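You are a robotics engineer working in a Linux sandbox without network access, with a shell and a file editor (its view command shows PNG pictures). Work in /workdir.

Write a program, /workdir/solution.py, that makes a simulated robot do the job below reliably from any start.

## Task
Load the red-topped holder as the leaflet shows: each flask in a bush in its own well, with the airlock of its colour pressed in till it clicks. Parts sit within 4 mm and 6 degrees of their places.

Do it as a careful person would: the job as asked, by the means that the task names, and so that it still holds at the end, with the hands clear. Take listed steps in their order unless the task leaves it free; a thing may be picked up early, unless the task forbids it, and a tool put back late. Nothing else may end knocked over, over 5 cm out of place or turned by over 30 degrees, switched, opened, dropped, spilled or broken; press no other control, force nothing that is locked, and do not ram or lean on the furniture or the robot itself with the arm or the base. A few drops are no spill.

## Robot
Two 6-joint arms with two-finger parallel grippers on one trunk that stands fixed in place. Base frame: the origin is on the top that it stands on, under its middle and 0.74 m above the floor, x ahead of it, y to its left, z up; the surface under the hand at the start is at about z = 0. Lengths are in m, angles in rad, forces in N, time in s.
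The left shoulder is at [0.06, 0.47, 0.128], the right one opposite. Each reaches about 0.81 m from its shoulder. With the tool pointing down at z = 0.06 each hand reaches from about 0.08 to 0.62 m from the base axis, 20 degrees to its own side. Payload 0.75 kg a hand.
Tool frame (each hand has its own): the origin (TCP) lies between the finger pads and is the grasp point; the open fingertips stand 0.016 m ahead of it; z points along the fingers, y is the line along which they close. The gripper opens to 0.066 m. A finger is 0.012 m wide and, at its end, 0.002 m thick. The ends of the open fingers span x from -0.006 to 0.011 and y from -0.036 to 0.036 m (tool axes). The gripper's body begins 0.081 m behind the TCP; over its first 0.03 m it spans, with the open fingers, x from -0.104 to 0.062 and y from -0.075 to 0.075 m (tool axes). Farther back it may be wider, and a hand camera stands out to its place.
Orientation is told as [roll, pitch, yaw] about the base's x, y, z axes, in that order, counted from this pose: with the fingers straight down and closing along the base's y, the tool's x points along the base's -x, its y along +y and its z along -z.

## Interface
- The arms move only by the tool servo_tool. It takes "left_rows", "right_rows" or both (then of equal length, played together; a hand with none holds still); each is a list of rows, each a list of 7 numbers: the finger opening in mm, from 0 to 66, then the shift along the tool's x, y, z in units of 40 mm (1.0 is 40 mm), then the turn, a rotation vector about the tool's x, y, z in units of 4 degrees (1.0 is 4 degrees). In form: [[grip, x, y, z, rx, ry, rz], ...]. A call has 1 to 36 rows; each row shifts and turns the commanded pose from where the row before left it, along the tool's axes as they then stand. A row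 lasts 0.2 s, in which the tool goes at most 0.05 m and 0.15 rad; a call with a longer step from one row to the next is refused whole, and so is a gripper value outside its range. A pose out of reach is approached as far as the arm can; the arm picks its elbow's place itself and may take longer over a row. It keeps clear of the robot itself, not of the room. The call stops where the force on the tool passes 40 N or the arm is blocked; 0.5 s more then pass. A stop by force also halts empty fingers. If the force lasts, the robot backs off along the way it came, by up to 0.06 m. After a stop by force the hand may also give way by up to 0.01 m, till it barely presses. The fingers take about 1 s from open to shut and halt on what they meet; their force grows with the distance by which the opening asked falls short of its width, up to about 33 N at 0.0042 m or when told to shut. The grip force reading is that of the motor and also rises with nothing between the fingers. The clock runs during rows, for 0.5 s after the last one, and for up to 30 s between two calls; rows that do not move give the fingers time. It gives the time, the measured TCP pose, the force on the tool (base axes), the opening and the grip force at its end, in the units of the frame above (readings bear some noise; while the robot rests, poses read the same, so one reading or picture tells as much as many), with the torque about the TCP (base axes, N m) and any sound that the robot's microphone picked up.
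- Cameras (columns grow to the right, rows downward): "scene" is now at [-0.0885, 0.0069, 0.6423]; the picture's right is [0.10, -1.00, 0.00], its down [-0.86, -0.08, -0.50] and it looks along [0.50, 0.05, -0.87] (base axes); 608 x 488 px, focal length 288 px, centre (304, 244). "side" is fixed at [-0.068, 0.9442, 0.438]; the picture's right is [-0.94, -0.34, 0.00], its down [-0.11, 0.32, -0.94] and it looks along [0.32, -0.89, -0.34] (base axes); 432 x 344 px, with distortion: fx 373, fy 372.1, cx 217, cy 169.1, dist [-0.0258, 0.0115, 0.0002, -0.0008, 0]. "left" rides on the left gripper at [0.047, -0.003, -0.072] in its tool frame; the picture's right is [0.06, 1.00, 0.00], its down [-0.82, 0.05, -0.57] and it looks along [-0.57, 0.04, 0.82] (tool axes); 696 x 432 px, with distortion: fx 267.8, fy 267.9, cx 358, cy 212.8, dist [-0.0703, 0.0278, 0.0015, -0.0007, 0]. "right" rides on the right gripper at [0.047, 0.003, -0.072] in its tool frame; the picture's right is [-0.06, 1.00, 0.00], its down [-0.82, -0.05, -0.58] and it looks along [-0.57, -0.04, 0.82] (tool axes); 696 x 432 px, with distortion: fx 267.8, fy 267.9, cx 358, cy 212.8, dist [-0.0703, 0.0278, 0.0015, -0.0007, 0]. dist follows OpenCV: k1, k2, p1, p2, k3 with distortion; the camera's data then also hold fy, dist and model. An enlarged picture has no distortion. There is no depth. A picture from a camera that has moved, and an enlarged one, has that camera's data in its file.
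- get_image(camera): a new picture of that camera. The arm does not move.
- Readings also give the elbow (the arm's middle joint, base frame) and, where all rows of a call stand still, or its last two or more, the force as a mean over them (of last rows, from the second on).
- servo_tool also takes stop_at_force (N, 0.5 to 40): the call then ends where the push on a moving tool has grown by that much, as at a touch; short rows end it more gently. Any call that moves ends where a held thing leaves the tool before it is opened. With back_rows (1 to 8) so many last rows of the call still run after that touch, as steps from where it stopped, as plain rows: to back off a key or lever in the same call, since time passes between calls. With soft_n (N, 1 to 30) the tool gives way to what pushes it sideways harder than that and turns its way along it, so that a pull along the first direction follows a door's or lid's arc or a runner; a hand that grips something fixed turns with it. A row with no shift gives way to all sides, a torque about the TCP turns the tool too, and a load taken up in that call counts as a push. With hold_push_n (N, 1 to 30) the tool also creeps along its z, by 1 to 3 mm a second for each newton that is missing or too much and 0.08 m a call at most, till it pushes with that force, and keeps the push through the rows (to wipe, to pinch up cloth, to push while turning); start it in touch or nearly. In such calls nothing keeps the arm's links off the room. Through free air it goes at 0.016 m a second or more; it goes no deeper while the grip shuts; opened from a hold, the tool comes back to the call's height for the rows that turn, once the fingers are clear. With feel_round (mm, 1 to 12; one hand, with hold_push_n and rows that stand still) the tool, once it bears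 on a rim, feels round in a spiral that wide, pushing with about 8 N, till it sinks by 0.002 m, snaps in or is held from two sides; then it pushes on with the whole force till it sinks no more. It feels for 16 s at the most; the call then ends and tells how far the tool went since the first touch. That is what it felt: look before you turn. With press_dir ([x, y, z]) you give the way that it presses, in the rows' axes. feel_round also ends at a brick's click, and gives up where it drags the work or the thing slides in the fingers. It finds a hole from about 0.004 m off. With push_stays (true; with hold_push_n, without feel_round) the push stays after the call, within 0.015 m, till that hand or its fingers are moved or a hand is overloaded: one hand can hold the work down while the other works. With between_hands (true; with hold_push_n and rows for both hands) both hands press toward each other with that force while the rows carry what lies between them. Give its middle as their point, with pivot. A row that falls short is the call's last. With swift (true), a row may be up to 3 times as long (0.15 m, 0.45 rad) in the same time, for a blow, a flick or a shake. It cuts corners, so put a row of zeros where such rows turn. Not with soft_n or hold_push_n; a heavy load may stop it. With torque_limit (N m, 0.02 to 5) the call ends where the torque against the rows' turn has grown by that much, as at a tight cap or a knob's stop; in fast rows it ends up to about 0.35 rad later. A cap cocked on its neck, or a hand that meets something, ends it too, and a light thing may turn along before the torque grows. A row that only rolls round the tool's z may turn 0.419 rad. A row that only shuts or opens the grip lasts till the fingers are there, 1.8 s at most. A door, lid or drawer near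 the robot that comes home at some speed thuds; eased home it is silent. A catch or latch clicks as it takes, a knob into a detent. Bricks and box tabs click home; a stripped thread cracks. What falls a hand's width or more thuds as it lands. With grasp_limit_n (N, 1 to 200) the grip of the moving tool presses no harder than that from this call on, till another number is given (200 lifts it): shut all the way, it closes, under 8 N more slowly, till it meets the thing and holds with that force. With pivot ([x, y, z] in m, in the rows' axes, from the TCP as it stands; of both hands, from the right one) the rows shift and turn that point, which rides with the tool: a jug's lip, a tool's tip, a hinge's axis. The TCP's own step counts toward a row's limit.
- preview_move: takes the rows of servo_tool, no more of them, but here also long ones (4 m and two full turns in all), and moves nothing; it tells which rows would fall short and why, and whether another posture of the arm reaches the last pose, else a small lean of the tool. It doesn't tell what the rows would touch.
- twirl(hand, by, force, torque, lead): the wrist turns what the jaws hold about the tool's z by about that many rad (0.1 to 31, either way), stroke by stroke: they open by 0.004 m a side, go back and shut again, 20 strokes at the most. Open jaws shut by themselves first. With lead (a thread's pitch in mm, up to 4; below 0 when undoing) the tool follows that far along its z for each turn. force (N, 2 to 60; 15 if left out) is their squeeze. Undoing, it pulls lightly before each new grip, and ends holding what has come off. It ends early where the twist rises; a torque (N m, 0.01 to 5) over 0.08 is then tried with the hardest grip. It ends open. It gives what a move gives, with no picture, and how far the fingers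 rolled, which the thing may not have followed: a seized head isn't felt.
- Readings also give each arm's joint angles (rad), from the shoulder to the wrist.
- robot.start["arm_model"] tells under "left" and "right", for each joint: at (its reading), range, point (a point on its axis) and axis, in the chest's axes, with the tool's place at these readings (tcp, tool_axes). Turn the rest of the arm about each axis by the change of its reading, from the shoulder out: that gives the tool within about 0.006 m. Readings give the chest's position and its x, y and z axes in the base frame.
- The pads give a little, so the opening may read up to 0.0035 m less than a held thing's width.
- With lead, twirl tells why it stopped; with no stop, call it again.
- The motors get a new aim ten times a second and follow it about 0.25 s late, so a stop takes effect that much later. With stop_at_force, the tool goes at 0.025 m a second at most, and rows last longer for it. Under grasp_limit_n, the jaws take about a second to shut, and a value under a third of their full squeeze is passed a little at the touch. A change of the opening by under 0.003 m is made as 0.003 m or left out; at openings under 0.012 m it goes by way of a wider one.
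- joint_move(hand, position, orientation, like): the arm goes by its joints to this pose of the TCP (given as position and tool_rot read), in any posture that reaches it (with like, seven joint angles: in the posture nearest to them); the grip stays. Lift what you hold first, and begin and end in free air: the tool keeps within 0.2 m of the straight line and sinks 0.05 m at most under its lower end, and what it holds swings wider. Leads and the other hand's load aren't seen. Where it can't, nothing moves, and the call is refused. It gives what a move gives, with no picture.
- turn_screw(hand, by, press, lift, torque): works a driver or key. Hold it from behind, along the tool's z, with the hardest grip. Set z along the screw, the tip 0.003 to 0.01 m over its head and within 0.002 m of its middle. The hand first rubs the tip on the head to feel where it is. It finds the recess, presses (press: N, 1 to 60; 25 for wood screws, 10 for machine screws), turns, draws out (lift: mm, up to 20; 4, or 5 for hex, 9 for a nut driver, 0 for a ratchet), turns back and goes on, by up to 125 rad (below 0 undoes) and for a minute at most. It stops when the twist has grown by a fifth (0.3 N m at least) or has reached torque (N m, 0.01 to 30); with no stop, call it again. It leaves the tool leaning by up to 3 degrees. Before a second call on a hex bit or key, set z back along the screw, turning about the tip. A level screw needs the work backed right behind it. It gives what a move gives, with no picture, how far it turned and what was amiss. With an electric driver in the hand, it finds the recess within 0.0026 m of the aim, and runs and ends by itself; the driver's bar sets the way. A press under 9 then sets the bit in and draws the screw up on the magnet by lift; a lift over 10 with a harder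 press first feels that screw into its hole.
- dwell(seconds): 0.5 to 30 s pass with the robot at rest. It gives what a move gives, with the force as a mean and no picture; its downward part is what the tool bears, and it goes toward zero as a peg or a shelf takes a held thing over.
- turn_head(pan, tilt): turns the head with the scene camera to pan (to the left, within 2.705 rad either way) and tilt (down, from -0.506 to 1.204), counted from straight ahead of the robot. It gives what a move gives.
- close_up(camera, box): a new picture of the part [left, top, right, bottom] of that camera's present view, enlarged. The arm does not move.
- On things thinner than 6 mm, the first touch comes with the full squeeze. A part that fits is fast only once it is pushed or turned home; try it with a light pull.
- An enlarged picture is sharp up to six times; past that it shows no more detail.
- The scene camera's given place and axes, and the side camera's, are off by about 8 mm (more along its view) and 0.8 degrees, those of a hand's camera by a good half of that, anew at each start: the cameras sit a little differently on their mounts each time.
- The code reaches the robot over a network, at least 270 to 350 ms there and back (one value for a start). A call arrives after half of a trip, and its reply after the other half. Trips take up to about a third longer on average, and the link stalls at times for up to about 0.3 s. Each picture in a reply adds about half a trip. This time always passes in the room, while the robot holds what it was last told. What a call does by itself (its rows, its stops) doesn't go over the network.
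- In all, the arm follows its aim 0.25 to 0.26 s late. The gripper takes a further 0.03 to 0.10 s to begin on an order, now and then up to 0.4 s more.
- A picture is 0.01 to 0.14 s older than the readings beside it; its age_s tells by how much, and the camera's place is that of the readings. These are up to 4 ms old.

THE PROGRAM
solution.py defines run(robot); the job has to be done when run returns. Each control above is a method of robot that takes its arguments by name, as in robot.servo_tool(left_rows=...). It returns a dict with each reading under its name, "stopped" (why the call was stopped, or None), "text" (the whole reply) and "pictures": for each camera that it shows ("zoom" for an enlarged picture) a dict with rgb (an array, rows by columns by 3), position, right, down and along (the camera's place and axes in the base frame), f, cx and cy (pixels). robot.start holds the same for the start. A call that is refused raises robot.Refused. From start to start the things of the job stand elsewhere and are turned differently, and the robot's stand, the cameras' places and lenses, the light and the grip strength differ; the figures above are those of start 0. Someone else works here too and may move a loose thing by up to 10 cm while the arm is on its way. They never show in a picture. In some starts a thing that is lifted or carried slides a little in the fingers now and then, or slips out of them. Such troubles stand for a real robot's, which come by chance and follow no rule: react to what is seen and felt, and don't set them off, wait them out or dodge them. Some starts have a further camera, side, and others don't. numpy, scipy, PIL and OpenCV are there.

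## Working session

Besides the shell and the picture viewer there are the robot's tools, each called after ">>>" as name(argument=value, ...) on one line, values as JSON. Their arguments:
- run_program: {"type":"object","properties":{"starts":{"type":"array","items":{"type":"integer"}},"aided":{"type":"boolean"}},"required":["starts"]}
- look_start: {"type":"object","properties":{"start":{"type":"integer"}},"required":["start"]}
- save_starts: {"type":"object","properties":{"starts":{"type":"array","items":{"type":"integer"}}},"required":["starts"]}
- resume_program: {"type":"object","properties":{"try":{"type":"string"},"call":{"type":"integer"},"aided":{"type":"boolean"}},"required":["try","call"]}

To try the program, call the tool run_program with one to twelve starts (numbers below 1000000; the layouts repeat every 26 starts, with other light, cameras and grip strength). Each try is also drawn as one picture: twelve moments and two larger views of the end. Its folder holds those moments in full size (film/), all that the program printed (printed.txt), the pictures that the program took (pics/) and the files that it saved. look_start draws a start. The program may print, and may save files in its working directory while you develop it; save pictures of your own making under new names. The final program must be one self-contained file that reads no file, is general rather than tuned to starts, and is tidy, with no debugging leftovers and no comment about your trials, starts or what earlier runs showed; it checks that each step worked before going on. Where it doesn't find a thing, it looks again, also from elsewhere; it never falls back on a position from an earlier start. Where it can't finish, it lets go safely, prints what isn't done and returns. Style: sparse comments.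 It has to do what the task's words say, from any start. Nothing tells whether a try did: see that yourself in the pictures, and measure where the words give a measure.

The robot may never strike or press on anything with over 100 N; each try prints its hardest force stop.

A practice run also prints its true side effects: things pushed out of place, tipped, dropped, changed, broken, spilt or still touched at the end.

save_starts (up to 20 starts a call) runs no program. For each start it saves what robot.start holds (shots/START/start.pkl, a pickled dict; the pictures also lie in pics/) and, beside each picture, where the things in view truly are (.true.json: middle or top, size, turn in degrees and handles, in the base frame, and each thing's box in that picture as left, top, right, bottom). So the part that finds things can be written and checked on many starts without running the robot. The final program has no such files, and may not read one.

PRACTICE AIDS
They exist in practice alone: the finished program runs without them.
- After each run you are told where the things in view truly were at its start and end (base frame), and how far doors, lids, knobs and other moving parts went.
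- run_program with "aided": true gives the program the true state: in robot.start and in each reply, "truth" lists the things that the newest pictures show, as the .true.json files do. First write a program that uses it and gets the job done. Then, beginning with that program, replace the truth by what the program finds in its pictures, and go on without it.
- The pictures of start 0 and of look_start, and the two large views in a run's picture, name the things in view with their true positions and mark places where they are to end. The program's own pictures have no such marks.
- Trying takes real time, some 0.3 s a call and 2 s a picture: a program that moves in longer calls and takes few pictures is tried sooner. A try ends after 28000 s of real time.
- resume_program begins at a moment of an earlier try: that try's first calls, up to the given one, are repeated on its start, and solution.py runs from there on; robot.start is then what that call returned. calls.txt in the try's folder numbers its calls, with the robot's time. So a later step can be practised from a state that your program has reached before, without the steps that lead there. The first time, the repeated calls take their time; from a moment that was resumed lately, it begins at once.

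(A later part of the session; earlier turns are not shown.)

>>> run_program(starts=[1,4,5,8,12,16,20,22], aided=true)

```text
start 1: the program ran to its end; ended at 1669 s after 1159 calls; force stops 0; side effects: none; picture: runs/010_start1/film.png
truly, at the start (base frame, m): well bush middle [0.214, -0.19, 0.025], turned 10.0 degrees; red banded flask middle [0.126, -0.081, 0.064], turned 143.0 degrees; well bush middle [0.406, -0.109, 0.025], turned -12.0 degrees; yellow banded flask middle [0.413, 0.289, 0.064], turned 31.0 degrees; well bush middle [0.288, -0.302, 0.025], turned 152.0 degrees; blue banded flask middle [0.073, 0.093, 0.064], turned 128.0 degrees; well bush middle [0.395, -0.274, 0.025], turned 106.0 degrees; green banded flask middle [0.348, 0.414, 0.064], turned 169.0 degrees; red topped airlock middle [0.063, -0.191, 0.04], turned -17.0 degrees; yellow topped airlock middle [0.345, -0.512, 0.04], turned -15.0 degrees; blue topped airlock middle [0.237, -0.544, 0.04], turned -163.0 degrees; green topped airlock middle [0.231, -0.516, 0.015], turned 88.0 degrees
truly, at the end (base frame, m): well bush middle [0.302, 0.0, 0.033], turned 11.0 degrees; red banded flask middle [0.3, 0.086, 0.07], turned 167.0 degrees; well bush middle [0.301, 0.085, 0.033], turned 0.0 degrees; yellow banded flask middle [0.215, 0.0, 0.07], turned -17.0 degrees; well bush middle [0.216, 0.0, 0.033], turned -172.0 degrees; blue banded flask middle [0.303, 0.0, 0.07], turned 152.0 degrees; well bush middle [0.217, -0.086, 0.033], turned 155.0 degrees; green banded flask middle [0.217, -0.086, 0.07], turned 98.0 degrees; red topped airlock middle [0.202, -0.238, 0.04], turned -42.0 degrees; yellow topped airlock middle [0.345, -0.512, 0.04], turned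 -15.0 degrees; blue topped airlock middle [0.237, -0.544, 0.04], turned -163.0 degrees; green topped airlock middle [0.231, -0.516, 0.015], turned 88.0 degrees
...............................................................................................................................................................................................................................................................................................................................................................................................................................................................................................................................................................................................................................................................................................................................................................................................................................................................................................................................................................................................................................................................................................................................................................................................................................................................................................................................................................................................................................................................................................................................................................................................................................................................................................................................................................................................................................................................................................................................................................................................................................................................................................................................................................................................................................................................................................................................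....................................................................................................................................................................................................................................................................

start 4: the program ran to its end; ended at 601 s after 384 calls; force stops 0; side effects: none; picture: runs/010_start4/film.png
truly, at the start (base frame, m): well bush middle [0.172, 0.25, 0.025], turned -166.0 degrees; red banded flask middle [0.422, 0.494, 0.064], turned 145.0 degrees; well bush middle [0.168, -0.125, 0.025], turned 0.0 degrees; yellow banded flask middle [0.364, 0.412, 0.064], turned 87.0 degrees; well bush middle [0.133, 0.115, 0.025], turned -42.0 degrees; blue banded flask middle [0.485, 0.589, 0.064], turned -131.0 degrees; well bush middle [0.427, 0.061, 0.025], turned 117.0 degrees; green banded flask middle [0.19, 0.541, 0.065], turned -148.0 degrees; red topped airlock middle [0.265, 0.167, 0.046], turned -58.0 degrees; yellow topped airlock middle [0.081, -0.171, 0.04], turned 80.0 degrees; blue topped airlock middle [0.214, -0.318, 0.04], turned 21.0 degrees; green topped airlock middle [0.352, 0.075, 0.04], turned 174.0 degrees; leaflet middle [0.597, 0.309, 0.133], turned -93.0 degrees
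truly, at the end (base frame, m): well bush middle [0.352, 0.335, 0.033], turned -130.0 degrees; red banded flask middle [0.353, 0.336, 0.07], turned 120.0 degrees; well bush middle [0.266, 0.251, 0.033], turned 36.0 degrees; yellow banded flask middle [0.267, 0.251, 0.07], turned 52.0 degrees; well bush middle [0.267, 0.165, 0.033], turned -18.0 degrees; blue banded flask middle [0.352, 0.251, 0.07], turned -179.0 degrees; well bush middle [0.352, 0.25, 0.033], turned 128.0 degrees; green banded flask middle [0.267, 0.164, 0.07], turned 116.0 degrees; red topped airlock middle [0.353, 0.336, 0.16], turned -21.0 degrees; yellow topped airlock middle [0.267, 0.251, 0.16], turned 128.0 degrees; blue topped airlock middle [0.352, 0.251, 0.16], turned 105.0 degrees; green topped airlock middle [0.267, 0.164, 0.16], turned 162.0 degrees; leaflet middle [0.597, 0.309, 0.133], turned -93.0 degrees
.......................................................................................................................................................................................................................................................................................................................................................................................................................................................................................................................................................................................................................................................................................................................................................................................................................................................................................................................................................................................................................................................................................................................................................................................................................................................................................................................................................................................................................................................................................................................................................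............................................................................................................................................................................................................................................................................................................................................................................................................................................................................................................................................................................................................................................................................................................................................................................................................................................................................................................................................................................................................................................

start 5: the program ran to its end; ended at 585 s after 371 calls; force stops 0; side effects: none; picture: runs/010_start5/film.png
truly, at the start (base frame, m): well bush middle [0.46, -0.334, 0.025], turned -36.0 degrees; red banded flask middle [0.329, 0.185, 0.064], turned 60.0 degrees; well bush middle [0.155, 0.003, 0.025], turned 118.0 degrees; yellow banded flask middle [0.248, 0.158, 0.064], turned 82.0 degrees; well bush middle [0.11, -0.154, 0.025], turned -31.0 degrees; blue banded flask middle [0.201, 0.366, 0.064], turned -45.0 degrees; well bush middle [0.44, -0.049, 0.025], turned -121.0 degrees; green banded flask middle [0.438, 0.082, 0.064], turned -47.0 degrees; red topped airlock middle [0.443, -0.429, 0.04], turned 152.0 degrees; yellow topped airlock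 middle [0.262, -0.536, 0.04], turned 109.0 degrees; blue topped airlock middle [0.469, -0.509, 0.04], turned 98.0 degrees; green topped airlock middle [0.297, -0.211, 0.04], turned -142.0 degrees; leaflet middle [0.623, 0.045, 0.133], turned -98.0 degrees
truly, at the end (base frame, m): well bush middle [0.266, 0.0, 0.033], turned 15.0 degrees; red banded flask middle [0.351, 0.086, 0.07], turned 57.0 degrees; well bush middle [0.351, 0.086, 0.033], turned 116.0 degrees; yellow banded flask middle [0.265, 0.0, 0.07], turned 82.0 degrees; well bush middle [0.267, -0.085, 0.033], turned -54.0 degrees; blue banded flask middle [0.351, 0.002, 0.07], turned -69.0 degrees; well bush middle [0.351, 0.001, 0.033], turned -97.0 degrees; green banded flask middle [0.267, -0.086, 0.07], turned -69.0 degrees; red topped airlock middle [0.351, 0.086, 0.16], turned -154.0 degrees; yellow topped airlock middle [0.265, 0.0, 0.16], turned -167.0 degrees; blue topped airlock middle [0.351, 0.002, 0.16], turned 170.0 degrees; green topped airlock middle [0.267, -0.086, 0.16], turned -131.0 degrees
....................................................................................................................................................................................................................................................................................................................................................................................................................................................................................................................................................................................................................................................................................................................................................................................................................................................................................................................................................................................................................................................................................................................................................................................................................................................................................................................................................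...............................................................................................................................................................................................................................................................................................................................................................................................................................................................................................................................................................................................................................................................................................................................................................................................................................................................................................................................................................................................................................................................................................................................................................................................................................................

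start 8: the program ran to its end; ended at 1104 s after 719 calls; force stops 0; side effects: none; picture: runs/010_start8/film.png
truly, at the start (base frame, m): well bush middle [0.123, 0.066, 0.025], turned 25.0 degrees; red banded flask middle [0.441, 0.525, 0.064], turned 27.0 degrees; well bush middle [0.117, -0.033, 0.025], turned 49.0 degrees; yellow banded flask middle [0.395, 0.645, 0.064], turned 102.0 degrees; well bush middle [0.434, 0.017, 0.025], turned 76.0 degrees; blue banded flask middle [0.447, 0.39, 0.064], turned -96.0 degrees; well bush middle [0.208, -0.131, 0.025], turned -165.0 degrees; green banded flask middle [0.162, 0.656, 0.064], turned -23.0 degrees; red topped airlock middle [0.548, -0.064, 0.04], turned 45.0 degrees; yellow topped airlock middle [0.153, -0.289, 0.04], turned 100.0 degrees; blue topped airlock middle [0.412, -0.18, 0.04], turned -144.0 degrees; green topped airlock middle [0.458, 0.135, 0.04], turned 79.0 degrees; leaflet middle [0.624, 0.248, 0.133], turned -80.0 degrees
truly, at the end (base frame, m): well bush middle [0.266, 0.25, 0.033], turned 62.0 degrees; red banded flask middle [0.352, 0.337, 0.07], turned -9.0 degrees; well bush middle [0.266, 0.164, 0.033], turned 76.0 degrees; yellow banded flask middle [0.266, 0.25, 0.07], turned 24.0 degrees; well bush middle [0.352, 0.336, 0.033], turned 101.0 degrees; blue banded flask middle [0.351, 0.251, 0.07], turned -120.0 degrees; well bush middle [0.351, 0.25, 0.033], turned -130.0 degrees; green banded flask middle [0.266, 0.165, 0.07], turned -143.0 degrees; red topped airlock middle [0.352, 0.337, 0.16], turned 82.0 degrees; yellow topped airlock middle [0.153, -0.289, 0.04], turned 100.0 degrees; blue topped airlock middle [0.351, 0.251, 0.16], turned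 -120.0 degrees; green topped airlock middle [0.266, 0.165, 0.16], turned 56.0 degrees
.........................................................................................................................................................................................................................................................................................................................................................................................................................................................................................................................................................................................................................................................................................................................................................................................................................................................................................................................................................................................................................................................................................................................................................................................................................................................................................................................................................................................................................................................................................................................................................................................................................................................................................................................................................................................................................................................................................................................................................................................................................................................................................................................................................................................................................................................................................................................................................................................................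..........................................................................................................................................................................................

start 12: the program ran to its end; ended at 686 s after 426 calls; force stops 0; side effects: none; picture: runs/010_start12/film.png
truly, at the start (base frame, m): well bush middle [0.219, -0.282, 0.025], turned -110.0 degrees; red banded flask middle [0.162, -0.111, 0.064], turned -141.0 degrees; well bush middle [0.481, -0.541, 0.025], turned -85.0 degrees; yellow banded flask middle [0.479, 0.137, 0.064], turned -142.0 degrees; well bush middle [0.346, -0.254, 0.025], turned -146.0 degrees; blue banded flask middle [0.124, 0.192, 0.064], turned 77.0 degrees; well bush middle [0.485, -0.419, 0.025], turned 165.0 degrees; green banded flask middle [0.312, 0.381, 0.064], turned -133.0 degrees; red topped airlock middle [0.135, -0.531, 0.056], turned 14.0 degrees; yellow topped airlock middle [0.368, -0.345, 0.04], turned -64.0 degrees; blue topped airlock middle [0.103, -0.327, 0.04], turned -99.0 degrees; green topped airlock middle [0.225, -0.461, 0.04], turned -76.0 degrees; leaflet middle [0.553, -0.139, 0.133], turned -96.0 degrees
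truly, at the end (base frame, m): well bush middle [0.266, -0.135, 0.033], turned -101.0 degrees; red banded flask middle [0.352, 0.037, 0.07], turned -116.0 degrees; well bush middle [0.352, -0.049, 0.033], turned -15.0 degrees; yellow banded flask middle [0.266, -0.051, 0.07], turned -177.0 degrees; well bush middle [0.266, -0.051, 0.033], turned -122.0 degrees; blue banded flask middle [0.353, -0.048, 0.07], turned 89.0 degrees; well bush middle [0.352, 0.036, 0.033], turned -143.0 degrees; green banded flask middle [0.266, -0.135, 0.07], turned -169.0 degrees; red topped airlock middle [0.352, 0.037, 0.16], turned -52.0 degrees; yellow topped airlock middle [0.266, -0.051, 0.16], turned -16.0 degrees; blue topped airlock middle [0.353, -0.048, 0.16], turned -135.0 degrees; green topped airlock middle [0.266, -0.135, 0.16], turned -17.0 degrees
...................................................................................................................................................................................................................................................................................................................................................................................................................................................................................................................................................................................................................................................................................................................................................................................................................................................................................................................................................................................................................................................................................................................................................................................................................................................................................................................................................................................................................................................................................................................................................................................................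................................................................................................................................................................................................................................................................................................................................................................................................................................................................................................................................................................................................................................................................................................................................................................................................................................................................................................................................................................................................

start 16: the program ran to its end; ended at 666 s after 392 calls; force stops 0; side effects: none; picture: runs/010_start16/film.png
truly, at the start (base frame, m): well bush middle [0.212, -0.054, 0.025], turned 17.0 degrees; red banded flask middle [0.197, 0.406, 0.064], turned 127.0 degrees; well bush middle [0.228, -0.168, 0.025], turned -155.0 degrees; yellow banded flask middle [0.376, 0.546, 0.064], turned 165.0 degrees; well bush middle [0.309, -0.052, 0.025], turned -74.0 degrees; blue banded flask middle [0.437, 0.378, 0.064], turned 5.0 degrees; well bush middle [0.413, -0.053, 0.025], turned -74.0 degrees; green banded flask middle [0.43, 0.151, 0.064], turned 19.0 degrees; red topped airlock middle [0.332, -0.13, 0.04], turned 31.0 degrees; yellow topped airlock middle [0.372, -0.193, 0.04], turned 28.0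 degrees; blue topped airlock middle [0.154, -0.278, 0.04], turned 102.0 degrees; green topped airlock middle [0.564, -0.228, 0.04], turned 116.0 degrees; leaflet middle [0.617, 0.13, 0.133], turned -81.0 degrees
truly, at the end (base frame, m): well bush middle [0.352, 0.15, 0.033], turned 41.0 degrees; red banded flask middle [0.351, 0.235, 0.07], turned 115.0 degrees; well bush middle [0.266, 0.065, 0.033], turned -157.0 degrees; yellow banded flask middle [0.266, 0.151, 0.07], turned 93.0 degrees; well bush middle [0.266, 0.151, 0.033], turned -62.0 degrees; blue banded flask middle [0.353, 0.151, 0.07], turned -32.0 degrees; well bush middle [0.352, 0.235, 0.033], turned -63.0 degrees; green banded flask middle [0.266, 0.064, 0.07], turned -5.0 degrees; red topped airlock middle [0.351, 0.235, 0.16], turned 55.0 degrees; yellow topped airlock middle [0.266, 0.151, 0.16], turned 53.0 degrees; blue topped airlock middle [0.353, 0.151, 0.16], turned 161.0 degrees; green topped airlock middle [0.266, 0.064, 0.16], turned 165.0 degrees
..................................................................................................................................................................................................................................................................................................................................................................................................................................................................................................................................................................................................................................................................................................................................................................................................................................................................................................................................................................................................................................................................................................................................................................................................................................................................................................................................................................................................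.................................................................................................................................................................................................................................................................................................................................................................................................................................................................................................................................................................................................................................................................................................................................................................................................................................................................................................................................................................................................................................................................................................................................................................................................

start 20: the program ran to its end; ended at 685 s after 415 calls; force stops 0; side effects: none; picture: runs/010_start20/film.png
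truly, at the start (base frame, m): well bush middle [0.316, -0.197, 0.025], turned -19.0 degrees; red banded flask middle [0.455, 0.25, 0.064], turned 81.0 degrees; well bush middle [0.357, -0.53, 0.025], turned -43.0 degrees; yellow banded flask middle [0.253, 0.431, 0.064], turned 103.0 degrees; well bush middle [0.296, -0.282, 0.025], turned 94.0 degrees; blue banded flask middle [0.113, 0.037, 0.064], turned 126.0 degrees; well bush middle [0.156, -0.212, 0.025], turned -22.0 degrees; green banded flask middle [0.425, -0.05, 0.064], turned 58.0 degrees; red topped airlock middle [0.358, -0.075, 0.046], turned 39.0 degrees; yellow topped airlock middle [0.518, -0.258, 0.04], turned 85.0 degrees; blue topped airlock middle [0.199, -0.403, 0.04], turned 166.0 degrees; green topped airlock middle [0.418, -0.402, 0.015], turned 97.0 degrees; leaflet middle [0.619, 0.117, 0.133], turned -88.0 degrees
truly, at the end (base frame, m): well bush middle [0.352, 0.0, 0.033], turned -8.0 degrees; red banded flask middle [0.35, 0.085, 0.07], turned 57.0 degrees; well bush middle [0.351, 0.085, 0.033], turned 28.0 degrees; yellow banded flask middle [0.267, 0.001, 0.07], turned 54.0 degrees; well bush middle [0.267, -0.085, 0.033], turned 118.0 degrees; blue banded flask middle [0.352, 0.0, 0.07], turned 150.0 degrees; well bush middle [0.267, 0.001, 0.033], turned -21.0 degrees; green banded flask middle [0.267, -0.086, 0.07], turned 71.0 degrees; red topped airlock middle [0.35, 0.085, 0.16], turned 14.0 degrees; yellow topped airlock middle [0.267, 0.001, 0.16], turned 133.0 degrees; blue topped airlock middle [0.352, 0.0, 0.16], turned 166.0 degrees; green topped airlock middle [0.267, -0.086, 0.16], turned -175.0 degrees
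................................................................................................................................................................................................................................................................................................................................................................................................................................................................................................................................................................................................................................................................................................................................................................................................................................................................................................................................................................................................................................................................................................................................................................................................................................................................................................................................................................................................................................................................................................................................................................................................................................................................................................................................................................................................................................................................................................................................................................................................................................................................................................................................................................................................................................................................................................................................................................................................................................................................................................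...................................................................................................

start 22: the program ran to its end; ended at 672 s after 407 calls; force stops 0; side effects: none; picture: runs/010_start22/film.png
truly, at the start (base frame, m): well bush middle [0.423, -0.126, 0.025], turned -90.0 degrees; red banded flask middle [0.266, 0.067, 0.07], turned -97.0 degrees; well bush middle [0.257, -0.118, 0.025], turned 51.0 degrees; yellow banded flask middle [0.415, 0.312, 0.064], turned -46.0 degrees; well bush middle [0.134, -0.027, 0.025], turned 25.0 degrees; blue banded flask middle [0.307, 0.355, 0.05], turned -27.0 degrees; well bush middle [0.407, -0.356, 0.025], turned -82.0 degrees; green banded flask middle [0.167, 0.185, 0.064], turned 129.0 degrees; red topped airlock middle [0.4, -0.032, 0.04], turned -49.0 degrees; yellow topped airlock middle [0.148, -0.323, 0.04], turned -92.0 degrees; blue topped airlock middle [0.07, -0.129, 0.04], turned 107.0 degrees; green topped airlock middle [0.54, -0.263, 0.04], turned 147.0 degrees; leaflet middle [0.607, 0.117, 0.133], turned -97.0 degrees
truly, at the end (base frame, m): well bush middle [0.351, 0.15, 0.033], turned -75.0 degrees; red banded flask middle [0.35, 0.235, 0.07], turned -73.0 degrees; well bush middle [0.266, 0.15, 0.033], turned 62.0 degrees; yellow banded flask middle [0.266, 0.151, 0.07], turned -82.0 degrees; well bush middle [0.351, 0.235, 0.033], turned 66.0 degrees; blue banded flask middle [0.351, 0.149, 0.07], turned -171.0 degrees; well bush middle [0.266, 0.065, 0.033], turned -34.0 degrees; green banded flask middle [0.265, 0.065, 0.07], turned 129.0 degrees; red topped airlock middle [0.35, 0.235, 0.16], turned -37.0 degrees; yellow topped airlock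 middle [0.266, 0.151, 0.16], turned -44.0 degrees; blue topped airlock middle [0.351, 0.149, 0.16], turned 155.0 degrees; green topped airlock middle [0.265, 0.065, 0.16], turned -165.0 degrees
.............................................................................................................................................................................................................................................................................................................................................................................................................................................................................................................................................................................................................................................................................................................................................................................................................................................................................................................................................................................................................................................................................................................................................................................................................................................................................................................................................................................................................................................................................................................................................................................................................................................................................................................................................................................................................................................................................................................................................................................................................................................................................................................................................................................................................................................................................................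......................................................................................................................................................................................................................................................................................................
```

```bash
cd /workdir; for s in 1 8; do echo "--- $s"; grep -E '===|Trying|Stopped|Traceback|Error|not clicked' runs/010_start$s/printed.txt | cut -c1-150 | awk 'NR>8 && (NR<26 || NR>43)'; done; for s in 4 5 12 16 20 22; do echo "--- $s $(grep -c === runs/010_start$s/printed.txt)"; grep -E 'Trying|Stopped|Traceback|Error|not clicked|cpu|!!' runs/010_start$s/printed.txt | grep -v snap| cut -c1-150; done
```

```text
--- 1
[234 385] === carry red airlock right [  62.6 -190.5    0. ] -> [300.4  85.9 120. ] cost 1.69 0.02 tilt 0.42 [ 90.3 -20.2 145.   -4.2  32.3  12.1]
Trying again: the right arm does not reach that far.
[259 422] === carry red airlock right [ 421.  -377.9    0. ] -> [300.4  85.9 120. ] cost 1.67 0.00 tilt 0.42 [ 14.5  -1.9 126.8  -1.2  32.1   6. ]
Trying again: the right arm does not reach that far.
[284 458] === carry red airlock right [ 200.5 -237.5    0. ] -> [300.4  85.9 120. ] cost 1.68 0.01 tilt 0.42 [ 57.  -21.4 146.    3.   32.5  -2.6]
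Trying again: the right arm does not reach that far.
[309 492] === carry red airlock right [ 421.  -378.3    0. ] -> [300.4  85.9 120. ] cost 1.67 0.00 tilt 0.42 [ 14.4  -1.9 126.8  -1.1  32.1   5.9]
Trying again: the right arm does not reach that far.
[334 525] === carry red airlock right [ 421.5 -377.8    0. ] -> [300.4  85.9 120. ] cost 1.67 0.00 tilt 0.42 [ 14.4  -1.8 126.7  -1.2  32.2   6. ]
Trying again: the right arm does not reach that far.
[359 560] === carry red airlock right [ 201.3 -237.4    0. ] -> [300.4  85.9 120. ] cost 1.68 0.01 tilt 0.42 [ 56.8 -21.3 145.9   3.2  32.5  -2.9]
Trying again: the right arm does not reach that far.
[384 594] === carry red airlock right [ 200.6 -238.     0. ] -> [300.4  85.9 120. ] cost 1.68 0.01 tilt 0.42 [ 56.9 -21.5 146.1   3.1  32.5  -2.8]
Trying again: the right arm does not reach that far.
[409 628] === carry red airlock right [ 420.9 -378.8    0. ] -> [300.4  85.9 120. ] cost 1.67 0.00 tilt 0.42 [ 14.3  -2.  126.8  -1.1  32.1   5.7]
Trying again: the right arm does not reach that far.
[434 663] === carry red airlock right [ 199.9 -239.     0. ] -> [300.4  85.9 120. ] cost 1.68 0.01 tilt 0.42 [ 56.9 -21.8 146.3   3.1  32.6  -2.7]
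Trying again: the right arm does not reach that far.
[684 1005] === carry red airlock right [ 419.9 -378.8   -0. ] -> [300.4  85.9 120. ] cost 1.67 0.00 tilt 0.42 [ 14.3  -2.1 127.   -1.1  32.1   5.8]
Trying again: the right arm does not reach that far.
[709 1039] === carry red airlock right [ 201.  -238.2    0. ] -> [300.4  85.9 120. ] cost 1.68 0.01 tilt 0.42 [ 56.7 -21.5 146.1   3.2  32.5  -3. ]
Trying again: the right arm does not reach that far.
[734 1074] === carry red airlock right [ 420.9 -377.7    0. ] -> [300.4  85.9 120. ] cost 1.67 0.00 tilt 0.42 [ 14.5  -1.9 126.8  -1.2  32.1   6.1]
Trying again: the right arm does not reach that far.
[759 1107] === carry red airlock right [ 420.8 -378.     0. ] -> [300.4  85.9 120. ] cost 1.67 0.00 tilt 0.42 [ 14.5  -1.9 126.8  -1.2  32.1   6. ]
Trying again: the right arm does not reach that far.
[784 1140] === carry red airlock right [ 420.7 -378.5    0. ] -> [300.4  85.9 120. ] cost 1.67 0.00 tilt 0.42 [ 14.4  -2.  126.9  -1.1  32.1   5.8]
Trying again: the red airlock cannot go in as it is held.
[809 1172] === carry red airlock right [ 420.6 -378.1    0. ] -> [300.4  85.9 120. ] cost 1.67 0.00 tilt 0.42 [ 14.4  -2.  126.8  -1.2  32.1   6. ]
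Trying again: the right arm does not reach that far.
[834 1205] === carry red airlock right [ 422.7 -377.8    0. ] -> [300.4  85.9 120. ] cost 1.67 0.00 tilt 0.42 [ 14.4  -1.6 126.4  -1.1  32.2   5.9]
Trying again: the right arm does not reach that far.
[859 1239] === carry red airlock right [ 421.2 -377.5    0. ] -> [300.4  85.9 120. ] cost 1.67 0.00 tilt 0.42 [ 14.5  -1.9 126.7  -1.2  32.2   6.1]
Trying again: the right arm does not reach that far.
[884 1274] === carry red airlock right [ 201.1 -237.9    0. ] -> [300.4  85.9 120. ] cost 1.68 0.01 tilt 0.42 [ 56.8 -21.4 146.    3.2  32.5  -2.9]
Trying again: the red airlock cannot go in as it is held.
[909 1308] === carry red airlock right [ 201.6 -237.5   -0. ] -> [300.4  85.9 120. ] cost 1.68 0.01 tilt 0.42 [ 56.7 -21.3 145.9   3.3  32.5  -3.1]
Trying again: the right arm does not reach that far.
[936 1349] === carry red airlock right [ 400.2 -176.7    0. ] -> [300.4  85.9 120. ] cost 1.67 0.02 tilt 0.42 [ 41.2  10.6 110.2  -3.   36.3  10. ]
Trying again: the right arm does not reach that far.
[963 1390] === carry red airlock right [ 399.5 -178.     0. ] -> [300.4  85.9 120. ] cost 1.67 0.01 tilt 0.42 [ 41.2  10.4 110.5  -3.   36.2   9.9]
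Trying again: the right arm does not reach that far.
[990 1431] === carry red airlock right [ 201.3 -237.7    0. ] -> [300.4  85.9 120. ] cost 1.68 0.01 tilt 0.42 [ 56.7 -21.4 145.9   3.2  32.5  -3. ]
Trying again: the right arm does not reach that far.
[1015 1466] === carry red airlock right [ 421.  -378.1    0. ] -> [300.4  85.9 120. ] cost 1.67 0.00 tilt 0.42 [ 14.4  -1.9 126.8  -1.2  32.1   5.9]
Trying again: the right arm does not reach that far.
[1040 1500] === carry red airlock right [ 199.9 -238.3    0. ] -> [300.4  85.9 120. ] cost 1.68 0.01 tilt 0.42 [ 57.  -21.6 146.2   3.   32.5  -2.6]
Trying again: the right arm does not reach that far.
[1065 1535] === carry red airlock right [ 421.3 -378.4    0. ] -> [300.4  85.9 120. ] cost 1.67 0.00 tilt 0.42 [ 14.4  -1.9 126.7  -1.1  32.2   5.8]
Trying again: the right arm does not reach that far.
[1090 1568] === carry red airlock right [ 421.3 -377.8    0. ] -> [300.4  85.9 120. ] cost 1.67 0.00 tilt 0.42 [ 14.5  -1.9 126.7  -1.2  32.2   6. ]
Trying again: the right arm does not reach that far.
[1115 1600] === carry red airlock right [ 421.5 -378.2    0. ] -> [300.4  85.9 120. ] cost 1.67 0.00 tilt 0.42 [ 14.4  -1.8 126.7  -1.1  32.2   5.9]
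Trying again: the right arm does not reach that far.
[1140 1635] === carry red airlock right [ 200.4 -238.5   -0. ] -> [300.4  85.9 120. ] cost 1.68 0.01 tilt 0.42 [ 56.8 -21.6 146.2   3.2  32.5  -2.9]
Trying again: the right arm does not reach that far.
Stopped, as too many tries have failed. Not done: airlock for red, airlock for yellow, airlock for blue, airlock for green.
--- 8
[221 351] === carry blue flask left [446.1 389.9   0. ] -> [351. 250.   6.] cost 0.02 0.00 tilt 0.30 [-11.    0.3 111.5  -1.5  51.9  -0.1]
[245 386] === carry green flask left [161.6 656.5   0. ] -> [265.9 165.1   6. ] cost 0.03 0.00 tilt 0.30 [ 61.4 -36.2 143.3  -1.6  56.6   0.4]
[268 426] === carry green airlock left [454.9 134.7   0. ] -> [266.2 164.8 120. ] cost 0.04 0.00 tilt 0.30 [-39.8  25.3  85.6  -0.1  52.9  -5.7]
[291 460] === carry blue airlock right [ 409.5 -178.8    0. ] -> [400.   0.   0.] cost 4.24 0.00 tilt 0.30 [ 39.8  13.5 104.2  -0.7  44.6   4.4]
[314 497] === carry blue airlock left [398.2   0.5   0. ] -> [351.1 250.1 120. ] cost 0.03 0.01 tilt 0.30 [-53.9  37.2  65.    0.4  61.5  -7.7]
[338 534] === carry red airlock right [544.3 -63.6   0. ] -> [400.   0.   0.] cost 4.42 0.04 tilt 0.42 [40.1 44.3 53.9 -1.2 57.3  4.7]
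[361 571] === carry red airlock left [399.3   2.2   0. ] -> [351.3 336.4 120. ] cost 0.03 0.01 tilt 0.30 [-53.7  37.1  65.3   0.4  61.4  -7.5]
[384 607] === carry yellow airlock right [ 152.1 -288.5    0. ] -> [140. -80.   0.] cost 4.31 0.00 tilt 0.15 [ 62.6 -28.2 148.1   0.3  51.    2.6]
Trying again: the right arm stopped: stopped in row 13 (right hand): the arm was blocked (upper arm on something outside); the commanded pose is now t
[395 622] === carry yellow airlock right [ 152.2 -288.5    0. ] -> [140. -80.   0.] cost 4.31 0.00 tilt 0.15 [ 62.6 -28.2 148.1   0.3  51.    2.6]
Trying again: the right arm stopped: stopped in row 13 (right hand): the arm was blocked (upper arm on something outside); the commanded pose is now t
[406 638] === carry yellow airlock right [ 152.1 -288.5    0. ] -> [140. -80.   0.] cost 4.31 0.00 tilt 0.15 [ 62.6 -28.2 148.1   0.3  51.    2.6]
Trying again: the right arm stopped: stopped in row 13 (right hand): the arm was blocked (upper arm on something outside); the commanded pose is now t
[417 654] === carry yellow airlock right [ 152.1 -288.5    0. ] -> [140. -80.   0.] cost 4.31 0.00 tilt 0.15 [ 62.6 -28.2 148.1   0.3  51.    2.6]
Trying again: the right arm stopped: stopped in row 12 (right hand): the arm was blocked (upper arm on something outside); the commanded pose is now t
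[428 671] === carry yellow airlock right [ 152.2 -288.5    0. ] -> [140. -80.   0.] cost 4.31 0.00 tilt 0.15 [ 62.6 -28.2 148.1   0.3  51.    2.6]
Trying again: the right arm stopped: stopped in row 13 (right hand): the arm was blocked (upper arm on something outside); the commanded pose is now t
[538 829] === carry yellow airlock right [ 152.1 -288.5    0. ] -> [140. -80.   0.] cost 4.31 0.00 tilt 0.15 [ 62.6 -28.2 148.1   0.3  51.    2.6]
Trying again: the right arm stopped: stopped in row 13 (right hand): the arm was blocked (upper arm on something outside); the commanded pose is now t
[549 845] === carry yellow airlock right [ 152.1 -288.5    0. ] -> [140. -80.   0.] cost 4.31 0.00 tilt 0.15 [ 62.6 -28.2 148.1   0.3  51.    2.6]
Trying again: the right arm stopped: stopped in row 13 (right hand): the arm was blocked (upper arm on something outside); the commanded pose is now t
[560 861] === carry yellow airlock right [ 152.1 -288.5    0. ] -> [140. -80.   0.] cost 4.31 0.00 tilt 0.15 [ 62.6 -28.2 148.1   0.3  51.    2.6]
Trying again: the right arm stopped: stopped in row 13 (right hand): the arm was blocked (upper arm on something outside); the commanded pose is now t
[571 877] === carry yellow airlock right [ 152.1 -288.5    0. ] -> [140. -80.   0.] cost 4.31 0.00 tilt 0.15 [ 62.6 -28.2 148.1   0.3  51.    2.6]
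Trying again: the right arm stopped: stopped in row 12 (right hand): the arm was blocked (upper arm on something outside); the commanded pose is now t
[582 894] === carry yellow airlock right [ 152.1 -288.5    0. ] -> [140. -80.   0.] cost 4.31 0.00 tilt 0.15 [ 62.6 -28.2 148.1   0.3  51.    2.6]
Trying again: the right arm stopped: stopped in row 13 (right hand): the arm was blocked (upper arm on something outside); the commanded pose is now t
[593 910] === carry yellow airlock right [ 152.1 -288.5    0. ] -> [140. -80.   0.] cost 4.31 0.00 tilt 0.15 [ 62.6 -28.2 148.1   0.3  51.    2.6]
Trying again: the right arm stopped: stopped in row 13 (right hand): the arm was blocked (upper arm on something outside); the commanded pose is now t
[604 926] === carry yellow airlock right [ 152.1 -288.5    0. ] -> [140. -80.   0.] cost 4.31 0.00 tilt 0.15 [ 62.6 -28.2 148.1   0.3  51.    2.6]
Trying again: the right arm stopped: stopped in row 13 (right hand): the arm was blocked (upper arm on something outside); the commanded pose is now t
[615 942] === carry yellow airlock right [ 152.1 -288.6    0. ] -> [140. -80.   0.] cost 4.31 0.00 tilt 0.15 [ 62.6 -28.2 148.1   0.3  51.    2.6]
Trying again: the right arm stopped: stopped in row 13 (right hand): the arm was blocked (upper arm on something outside); the commanded pose is now t
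[626 958] === carry yellow airlock right [ 152.2 -288.5    0. ] -> [140. -80.   0.] cost 4.31 0.00 tilt 0.15 [ 62.6 -28.2 148.1   0.3  51.    2.6]
Trying again: the right arm stopped: stopped in row 13 (right hand): the arm was blocked (upper arm on something outside); the commanded pose is now t
[637 974] === carry yellow airlock right [ 152.1 -288.5    0. ] -> [140. -80.   0.] cost 4.31 0.00 tilt 0.15 [ 62.6 -28.2 148.1   0.3  51.    2.6]
Trying again: the right arm stopped: stopped in row 13 (right hand): the arm was blocked (upper arm on something outside); the commanded pose is now t
[648 990] === carry yellow airlock right [ 152.2 -288.5    0. ] -> [140. -80.   0.] cost 4.31 0.00 tilt 0.15 [ 62.6 -28.2 148.1   0.3  51.    2.6]
Trying again: the right arm stopped: stopped in row 13 (right hand): the arm was blocked (upper arm on something outside); the commanded pose is now t
[659 1008] === carry yellow airlock right [ 152.1 -288.5    0. ] -> [140. -80.   0.] cost 4.31 0.00 tilt 0.15 [ 62.6 -28.2 148.1   0.3  51.    2.6]
Trying again: the right arm stopped: stopped in row 13 (right hand): the arm was blocked (upper arm on something outside); the commanded pose is now t
[670 1024] === carry yellow airlock right [ 152.1 -288.5    0. ] -> [140. -80.   0.] cost 4.31 0.00 tilt 0.15 [ 62.6 -28.2 148.1   0.3  51.    2.6]
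Trying again: the right arm stopped: stopped in row 13 (right hand): the arm was blocked (upper arm on something outside); the commanded pose is now t
[681 1040] === carry yellow airlock right [ 152.2 -288.5    0. ] -> [140. -80.   0.] cost 4.31 0.00 tilt 0.15 [ 62.6 -28.2 148.1   0.3  51.    2.6]
Trying again: the right arm stopped: stopped in row 12 (right hand): the arm was blocked (upper arm on something outside); the commanded pose is now t
[692 1056] === carry yellow airlock right [ 152.2 -288.5    0. ] -> [140. -80.   0.] cost 4.31 0.00 tilt 0.15 [ 62.6 -28.2 148.1   0.3  51.    2.6]
Trying again: the right arm stopped: stopped in row 13 (right hand): the arm was blocked (upper arm on something outside); the commanded pose is now t
[703 1072] === carry yellow airlock right [ 152.1 -288.5    0. ] -> [140. -80.   0.] cost 4.31 0.00 tilt 0.15 [ 62.6 -28.2 148.1   0.3  51.    2.6]
Trying again: the right arm stopped: stopped in row 13 (right hand): the arm was blocked (upper arm on something outside); the commanded pose is now t
[714 1088] === carry yellow airlock right [ 152.1 -288.5    0. ] -> [140. -80.   0.] cost 4.31 0.00 tilt 0.15 [ 62.6 -28.2 148.1   0.3  51.    2.6]
Trying again: the right arm stopped: stopped in row 13 (right hand): the arm was blocked (upper arm on something outside); the commanded pose is now t
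Stopped, as too many tries have failed. Not done: airlock for yellow.
--- 4 15
[31 63]    !! servo_tool stopped in row 5 (right hand): the arm was blocked (upper arm on something outside); the commanded pose is now the measured o
Trying again: the bush is not where it was seen.
[384 598] cpu 41.57 wall 1118.19
--- 5 13
Trying again: the right arm does not reach that far.
[371 582] cpu 41.54 wall 1041.14
--- 12 17
Trying again: the fingers did not get round the red airlock.
Trying again: the fingers did not get round the red airlock.
Trying again: the fingers did not get round the red airlock.
Trying again: the fingers did not get round the red airlock.
[426 683] cpu 49.50 wall 1314.77
--- 16 15
Trying again: the bush is not where it was seen.
Trying again: the right arm does not reach that far.
[392 662] cpu 49.64 wall 1131.52
--- 20 15
Trying again: the right arm does not reach that far.
Trying again: the green airlock is not where it was seen.
[415 681] cpu 42.87 wall 1219.05
--- 22 15
Trying again: the bush is not where it was seen.
[407 669] cpu 44.33 wall 1149.51
```

```bash
cd /workdir && grep -m1 'blocked' runs/010_start8/printed.txt; grep -B3 -A5 'blocked' runs/010_start4/printed.txt | cut -c1-260; python3 - <<'E'
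import pickle,numpy as np
np.set_printoptions(precision=3,suppress=True,linewidth=200)
for s,ns in((8,(385,396)),(4,(32,))):
    L,M=pickle.load(open(f'runs/010_start{s}/log.pkl','rb'))
    for n in ns:
        r=L[n][2];print(n,L[n][0],r['stopped'],{k:np.array(v) for k,v in r.items() if k.startswith('right')})
E
for s in 4 16 22 20; do grep -B3 -A6 'not where' runs/010_start$s/printed.txt | cut -c1-200; done; grep -A22 -m1 '===' runs/010_start12/printed.txt | cut -c1-200
```

```text
[31 69]    !! servo_tool stopped in row 8 (right hand): the arm was blocked (upper arm on something outside); the commanded pose is now the measured one None
[27 52] sight 0.97 [ -0.6   1.2  -1.8  12.2  36.2 -58.3] left [-0.7  0.6 -1.1  1.6  1.2  0. ]
[29 56] sight 0.73 [-13.9   2.2  -5.4  -0.9  15.7 -16.7] left [-11.1   2.6  -0.5   3.6  18.4  -7.4]
[31 61] sight 0.79 [-9.4 -2.3 -3.2 -2.2 11.   9.4] left [-8.2 -1.9 -2.9 -0.5 10.4  6.7]
[31 63]    !! servo_tool stopped in row 5 (right hand): the arm was blocked (upper arm on something outside); the commanded pose is now the measured one None
[34 67] sight 0.80 [-3.5  0.3  8.3 -4.9 16.5  2.1] left [-1.6 -1.7  3.4  0.   9.7  5.5]
[36 71] sight 0.77 [  1.3  -5.   -1.5 -11.5  -1.6   3.4] left [ 0.8 -3.6 -1.2 -9.2 -1.3  2.3]
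[38 76] sight 0.92 [ 3.7  0.3  2.3 -6.5 -9.  -5.4] left [ 3.1  0.   2.5 -4.1 -6.2 -3.5]
[38 76] errors [  4.3   2.9   5.3   0.5   4.5 -67.1   3.   -0.9   0.3   0.4  -2.8   0.1  -1.1  -0.2   0.   -2.3  -5.   -1.9]
[40 82] votes (3, 1, 2, 4) [48.4 62.  34.8 43.7] [ 48.4  62.  -15.   43.7]
385 servo_tool stopped in row 13 (right hand): the arm was blocked (upper arm on something outside); the commanded pose is now the measured one {'right_position': array([ 0.159, -0.302,  0.135]), 'right_tool_rot': array([ 0.012, -0.152,  0.988]), 'right_ft_force': array([ 5.2, -1.3,  1.6]), 'right_ft_torque': array([-0.02,  0.08,  0.  ]), 'right_gripper_width': array(0.051), 'right_grasp_force': array(0.), 'right_joint angles': array([ 1.035, -0.62 ,  0.   ,  2.442,  0.005,  1.168,  0.044]), 'right_elbow': array([-0.004, -0.578,  0.407]), "right joints allow a turn about the tool's z of": array([ 2.967, -2.967])}
396 servo_tool stopped in row 13 (right hand): the arm was blocked (upper arm on something outside); the commanded pose is now the measured one {'right_position': array([ 0.159, -0.303,  0.135]), 'right_tool_rot': array([ 0.012, -0.148,  0.986]), 'right_ft_force': array([ 0.1, -0.9, -2. ]), 'right_ft_torque': array([ 0.14, -0.02,  0.01]), 'right_gripper_width': array(0.051), 'right_grasp_force': array(0.1), 'right_joint angles': array([ 1.031, -0.62 ,  0.   ,  2.44 ,  0.007,  1.175,  0.04 ]), 'right_elbow': array([-0.005, -0.578,  0.407]), "right joints allow a turn about the tool's z of": array([ 2.967, -2.967])}
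32 servo_tool stopped in row 5 (right hand): the arm was blocked (upper arm on something outside); the commanded pose is now the measured one {'right_position': array([ 0.185, -0.306,  0.181]), 'right_tool_rot': array([ 0.063, -0.295,  0.977]), 'right_ft_force': array([ 0.8, -1.1,  0. ]), 'right_ft_torque': array([-0.03,  0.06,  0.01]), 'right_gripper_width': array(0.066), 'right_grasp_force': array(0.), 'right_joint angles': array([ 0.812, -0.707,  0.   ,  2.353,  0.119,  1.216, -0.202]), 'right_elbow': array([-0.043, -0.578,  0.395]), "right joints allow a turn about the tool's z of": array([ 3.142, -2.793])}
[69 117] === carry bush left [426.   60.7  -0. ] -> [266.  165.2   8. ] cost 0.25 0.00 tilt 0.15 [-46.8  37.9  66.8  -2.6  67.3  -1.5]
[71 126] spot bush 0.09 [-2.  14.4  0.8] 0.00 TRUE-off [-49.   39.1   0.8] tilt 0
[71 126] found bush 0.78 [471.7  35.6  -0. ] 0.00 TRUE-off [-1.3 -0.4 -0. ] tilt 0
Trying again: the bush is not where it was seen.
[81 136] === carry bush left [133.6 115.5  -0. ] -> [266.  165.2   8. ] cost 0.24 0.01 tilt 0.15 [-77.1   4.9 119.7  -1.3  47.4  -8.5]
[83 145] spot bush 0.82 [-1.4 -1.1  0.8] 0.00 TRUE-off [-0.8 -0.6  0.8] tilt 0
[85 149] at grasp [-0.  -0.6  0.3] [ 0.2 -0.7  1.6]
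[86 151] gripped 58.40
[88 152] load bush 0.65 [ -0.4   0.1   0.5  -2.2 -16.7   0.3] TRUE-off [-1.1 -0.5  0. ] tilt 0
[88 152] vantage [0. 0. 0.] 60.00 60.00
[45 90] === carry bush right [ 227.7 -167.6   -0. ] -> [265.9  65.1   8. ] cost 0.33 0.01 tilt 0.15 [ 59.7   1.6 123.6   4.   44.7   1.5]
[47 99] spot bush 0.08 [  3.3 -14.4   8.5] 0.00 TRUE-off [39.1 35.1  8.5] tilt 0
[47 99] found bush 0.52 [ 380.4 -105.1   12.5] 27.21 TRUE-off [-24.7 -43.9   9.8] tilt 0
Trying again: the bush is not where it was seen.
[57 114] track bush 0.06 [-5.6 -1.  -0. ] TRUE-off [-30.3 -44.9   9.8] tilt 0
[57 114] found bush 0.80 [ 192.  -216.9   -0. ] 0.00 TRUE-off [ 0.   0.1 -0. ] tilt 0
[57 114] === carry bush right [ 192.  -216.9   -0. ] -> [265.9  65.1   8. ] cost 0.33 0.01 tilt 0.15 [ 61.3  -8.7 135.8   3.6  42.9   3.3]
[59 124] spot bush 0.78 [-1.8  1.5  0.6] 0.00 TRUE-off [-1.8  1.6  0.6] tilt 0
[61 128] at grasp [ 1.1 -0.3 -0.8] [-0.7  0.   2.4]
[62 130] gripped 58.20
[155 264] === carry bush left [134.5 -26.9  -0. ] -> [351.  234.9   8. ] cost 0.34 0.09 tilt 0.15 [-83.7  29.8  81.6   6.5  60.5 -25.1]
[157 273] spot bush 0.10 [  5.6 -15.3   6.4] 0.00 TRUE-off [42.  35.8  6.4] tilt 0
[157 273] found bush 0.75 [ 97.  -78.7   0. ] 0.00 TRUE-off [-1.  -0.7  0. ] tilt 0
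Trying again: the bush is not where it was seen.
[167 284] === carry bush left [ 98.1 -77.4   0. ] -> [351.  234.9   8. ] cost 0.29 0.04 tilt 0.15 [-87.7  39.   65.4   5.2  67.1 -16.3]
[169 293] spot bush 0.79 [-1.1 -1.1  0.3] 0.00 TRUE-off [-1.  -0.6  0.3] tilt 0
[171 298] at grasp [ 0.9  0.3 -1.2] [-0.1 -0.8  2.1]
[172 300] gripped 57.60
[174 301] load bush 0.69 [ -0.2   0.5  -0.5   1.7 -10.3   0.7] TRUE-off [-1.4 -1.2 -0.7] tilt 0
[174 301] vantage [0. 0. 0.] 60.00 60.00
[354 576] === carry green airlock right [ 455.9 -405.4    7.4] -> [267.9 -86.2 120. ] cost 1.84 1.17 tilt 0.42 [ 25.1   0.2 130.1 -33.9  32.4 -69.3]
[356 585] spot green airlock 0.24 [-9.2 -8.4 -6.6] 38.58 TRUE-off [2.8 8.8 8.9] tilt 89
[356 585] found green airlock 0.55 [ 377.3 -406.5   15.8] 89.76 TRUE-off [-1.4 -0.3  1. ] tilt 89
Trying again: the green airlock is not where it was seen.
[366 597] === carry green airlock right [ 375.9 -405.8   15.7] -> [120. 220.   0.] cost 11.58 2.41 tilt 0.90 [  9.8  43.7  71.6   1.1 102.8   4.4]
[368 605] spot green airlock 0.92 [3.4 0.  4.4] 87.39 TRUE-off [0.6 0.5 4.1] tilt 89
[370 609] at grasp [ 0.7 -0.9 -1.5] [ 6.7  0.1 -2.3]
[371 611] gripped 30.20
[373 614] load green airlock 0.82 [  0.3  -0.1  -0.5  -9.6 -31.2  11.9] TRUE-off [0.1 1.  3. ] tilt 89
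[375 622] load green airlock 0.82 [ 0.  -0.1 -0.  -1.3  0.5  0.8] TRUE-off [-0.7 -1.2  1.5] tilt 3
[45 81] === carry red airlock right [ 137.3 -532.8   16. ] -> [ 200. -380.    0.] cost 6.42 0.00 tilt -0.35 [-36.6 -27.7 146.4  -1.6  82.8   0.3]
[47 89] spot red airlock 1.00 [0.5 0.2 1.6] 0.00 TRUE-off [-0.3  0.5  1.1] tilt 1
[49 92] at grasp [ 4.8 -2.1 13.6] [ 0.7 -0.1  2.7]
Trying again: the fingers did not get round the red airlock.
[59 100] === carry red airlock right [ 137.8 -533.4   16. ] -> [ 200. -380.    0.] cost 6.42 0.00 tilt -0.35 [-36.7 -27.5 146.3  -1.6  82.8   0.2]
[61 108] spot red airlock 1.00 [0.3 0.1 1.7] 0.00 TRUE-off [0.1 0.6 1.2] tilt 1
[63 111] at grasp [ 4.9 -2.7 12.4] [ 1.1 -0.2  2. ]
Trying again: the fingers did not get round the red airlock.
[73 119] === carry red airlock right [ 138.5 -534.    16. ] -> [ 200. -380.    0.] cost 6.42 0.00 tilt -0.35 [-36.7 -27.3 146.2  -1.7  82.7   0.2]
[75 127] spot red airlock 1.00 [0.7 0.3 1.5] 0.00 TRUE-off [0.2 0.3 1. ] tilt 1
[77 131] at grasp [ 4.5 -3.2 12.7] [ 1.  -0.4  2.3]
Trying again: the fingers did not get round the red airlock.
[87 138] === carry red airlock right [ 139.8 -534.7   16. ] -> [ 200. -380.    0.] cost 6.42 0.00 tilt -0.35 [-36.6 -26.9 145.9  -1.6  82.6   0.3]
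[89 146] spot red airlock 1.00 [1.1 0.4 2. ] 0.00 TRUE-off [0.9 0.7 1.5] tilt 1
[91 150] at grasp [ 4.1 -3.  12.3] [ 0.9 -0.2  1.7]
Trying again: the fingers did not get round the red airlock.
[101 157] === carry bush right [ 483.6 -418.6   -0. ] -> [351.1  35.    8. ] cost 0.31 0.01 tilt 0.30 [  6.3  12.7 110.6   1.3  41.2  -6.5]
[103 166] spot bush 0.84 [1.3 1.3 1.2] 0.00 TRUE-off [-0.1  1.7  1.2] tilt 0
[106 171] at grasp [ 0.2 -0.2  1.7] [ 0.9 -0.2  3.1]
[107 173] gripped 58.40
[109 174] load bush 0.73 [-0.  -0.  -0.1  5.2 -7.7 -1.6] TRUE-off [0.6 2.6 0.9] tilt 0
[109 174] vantage [0. 0. 0.] 60.00 60.00
[111 180] load bush 0.65 [-0.1  0.3  0.1  5.5  6.5 -1.6] TRUE-off [-1.7  2.   0.5] tilt 0
```

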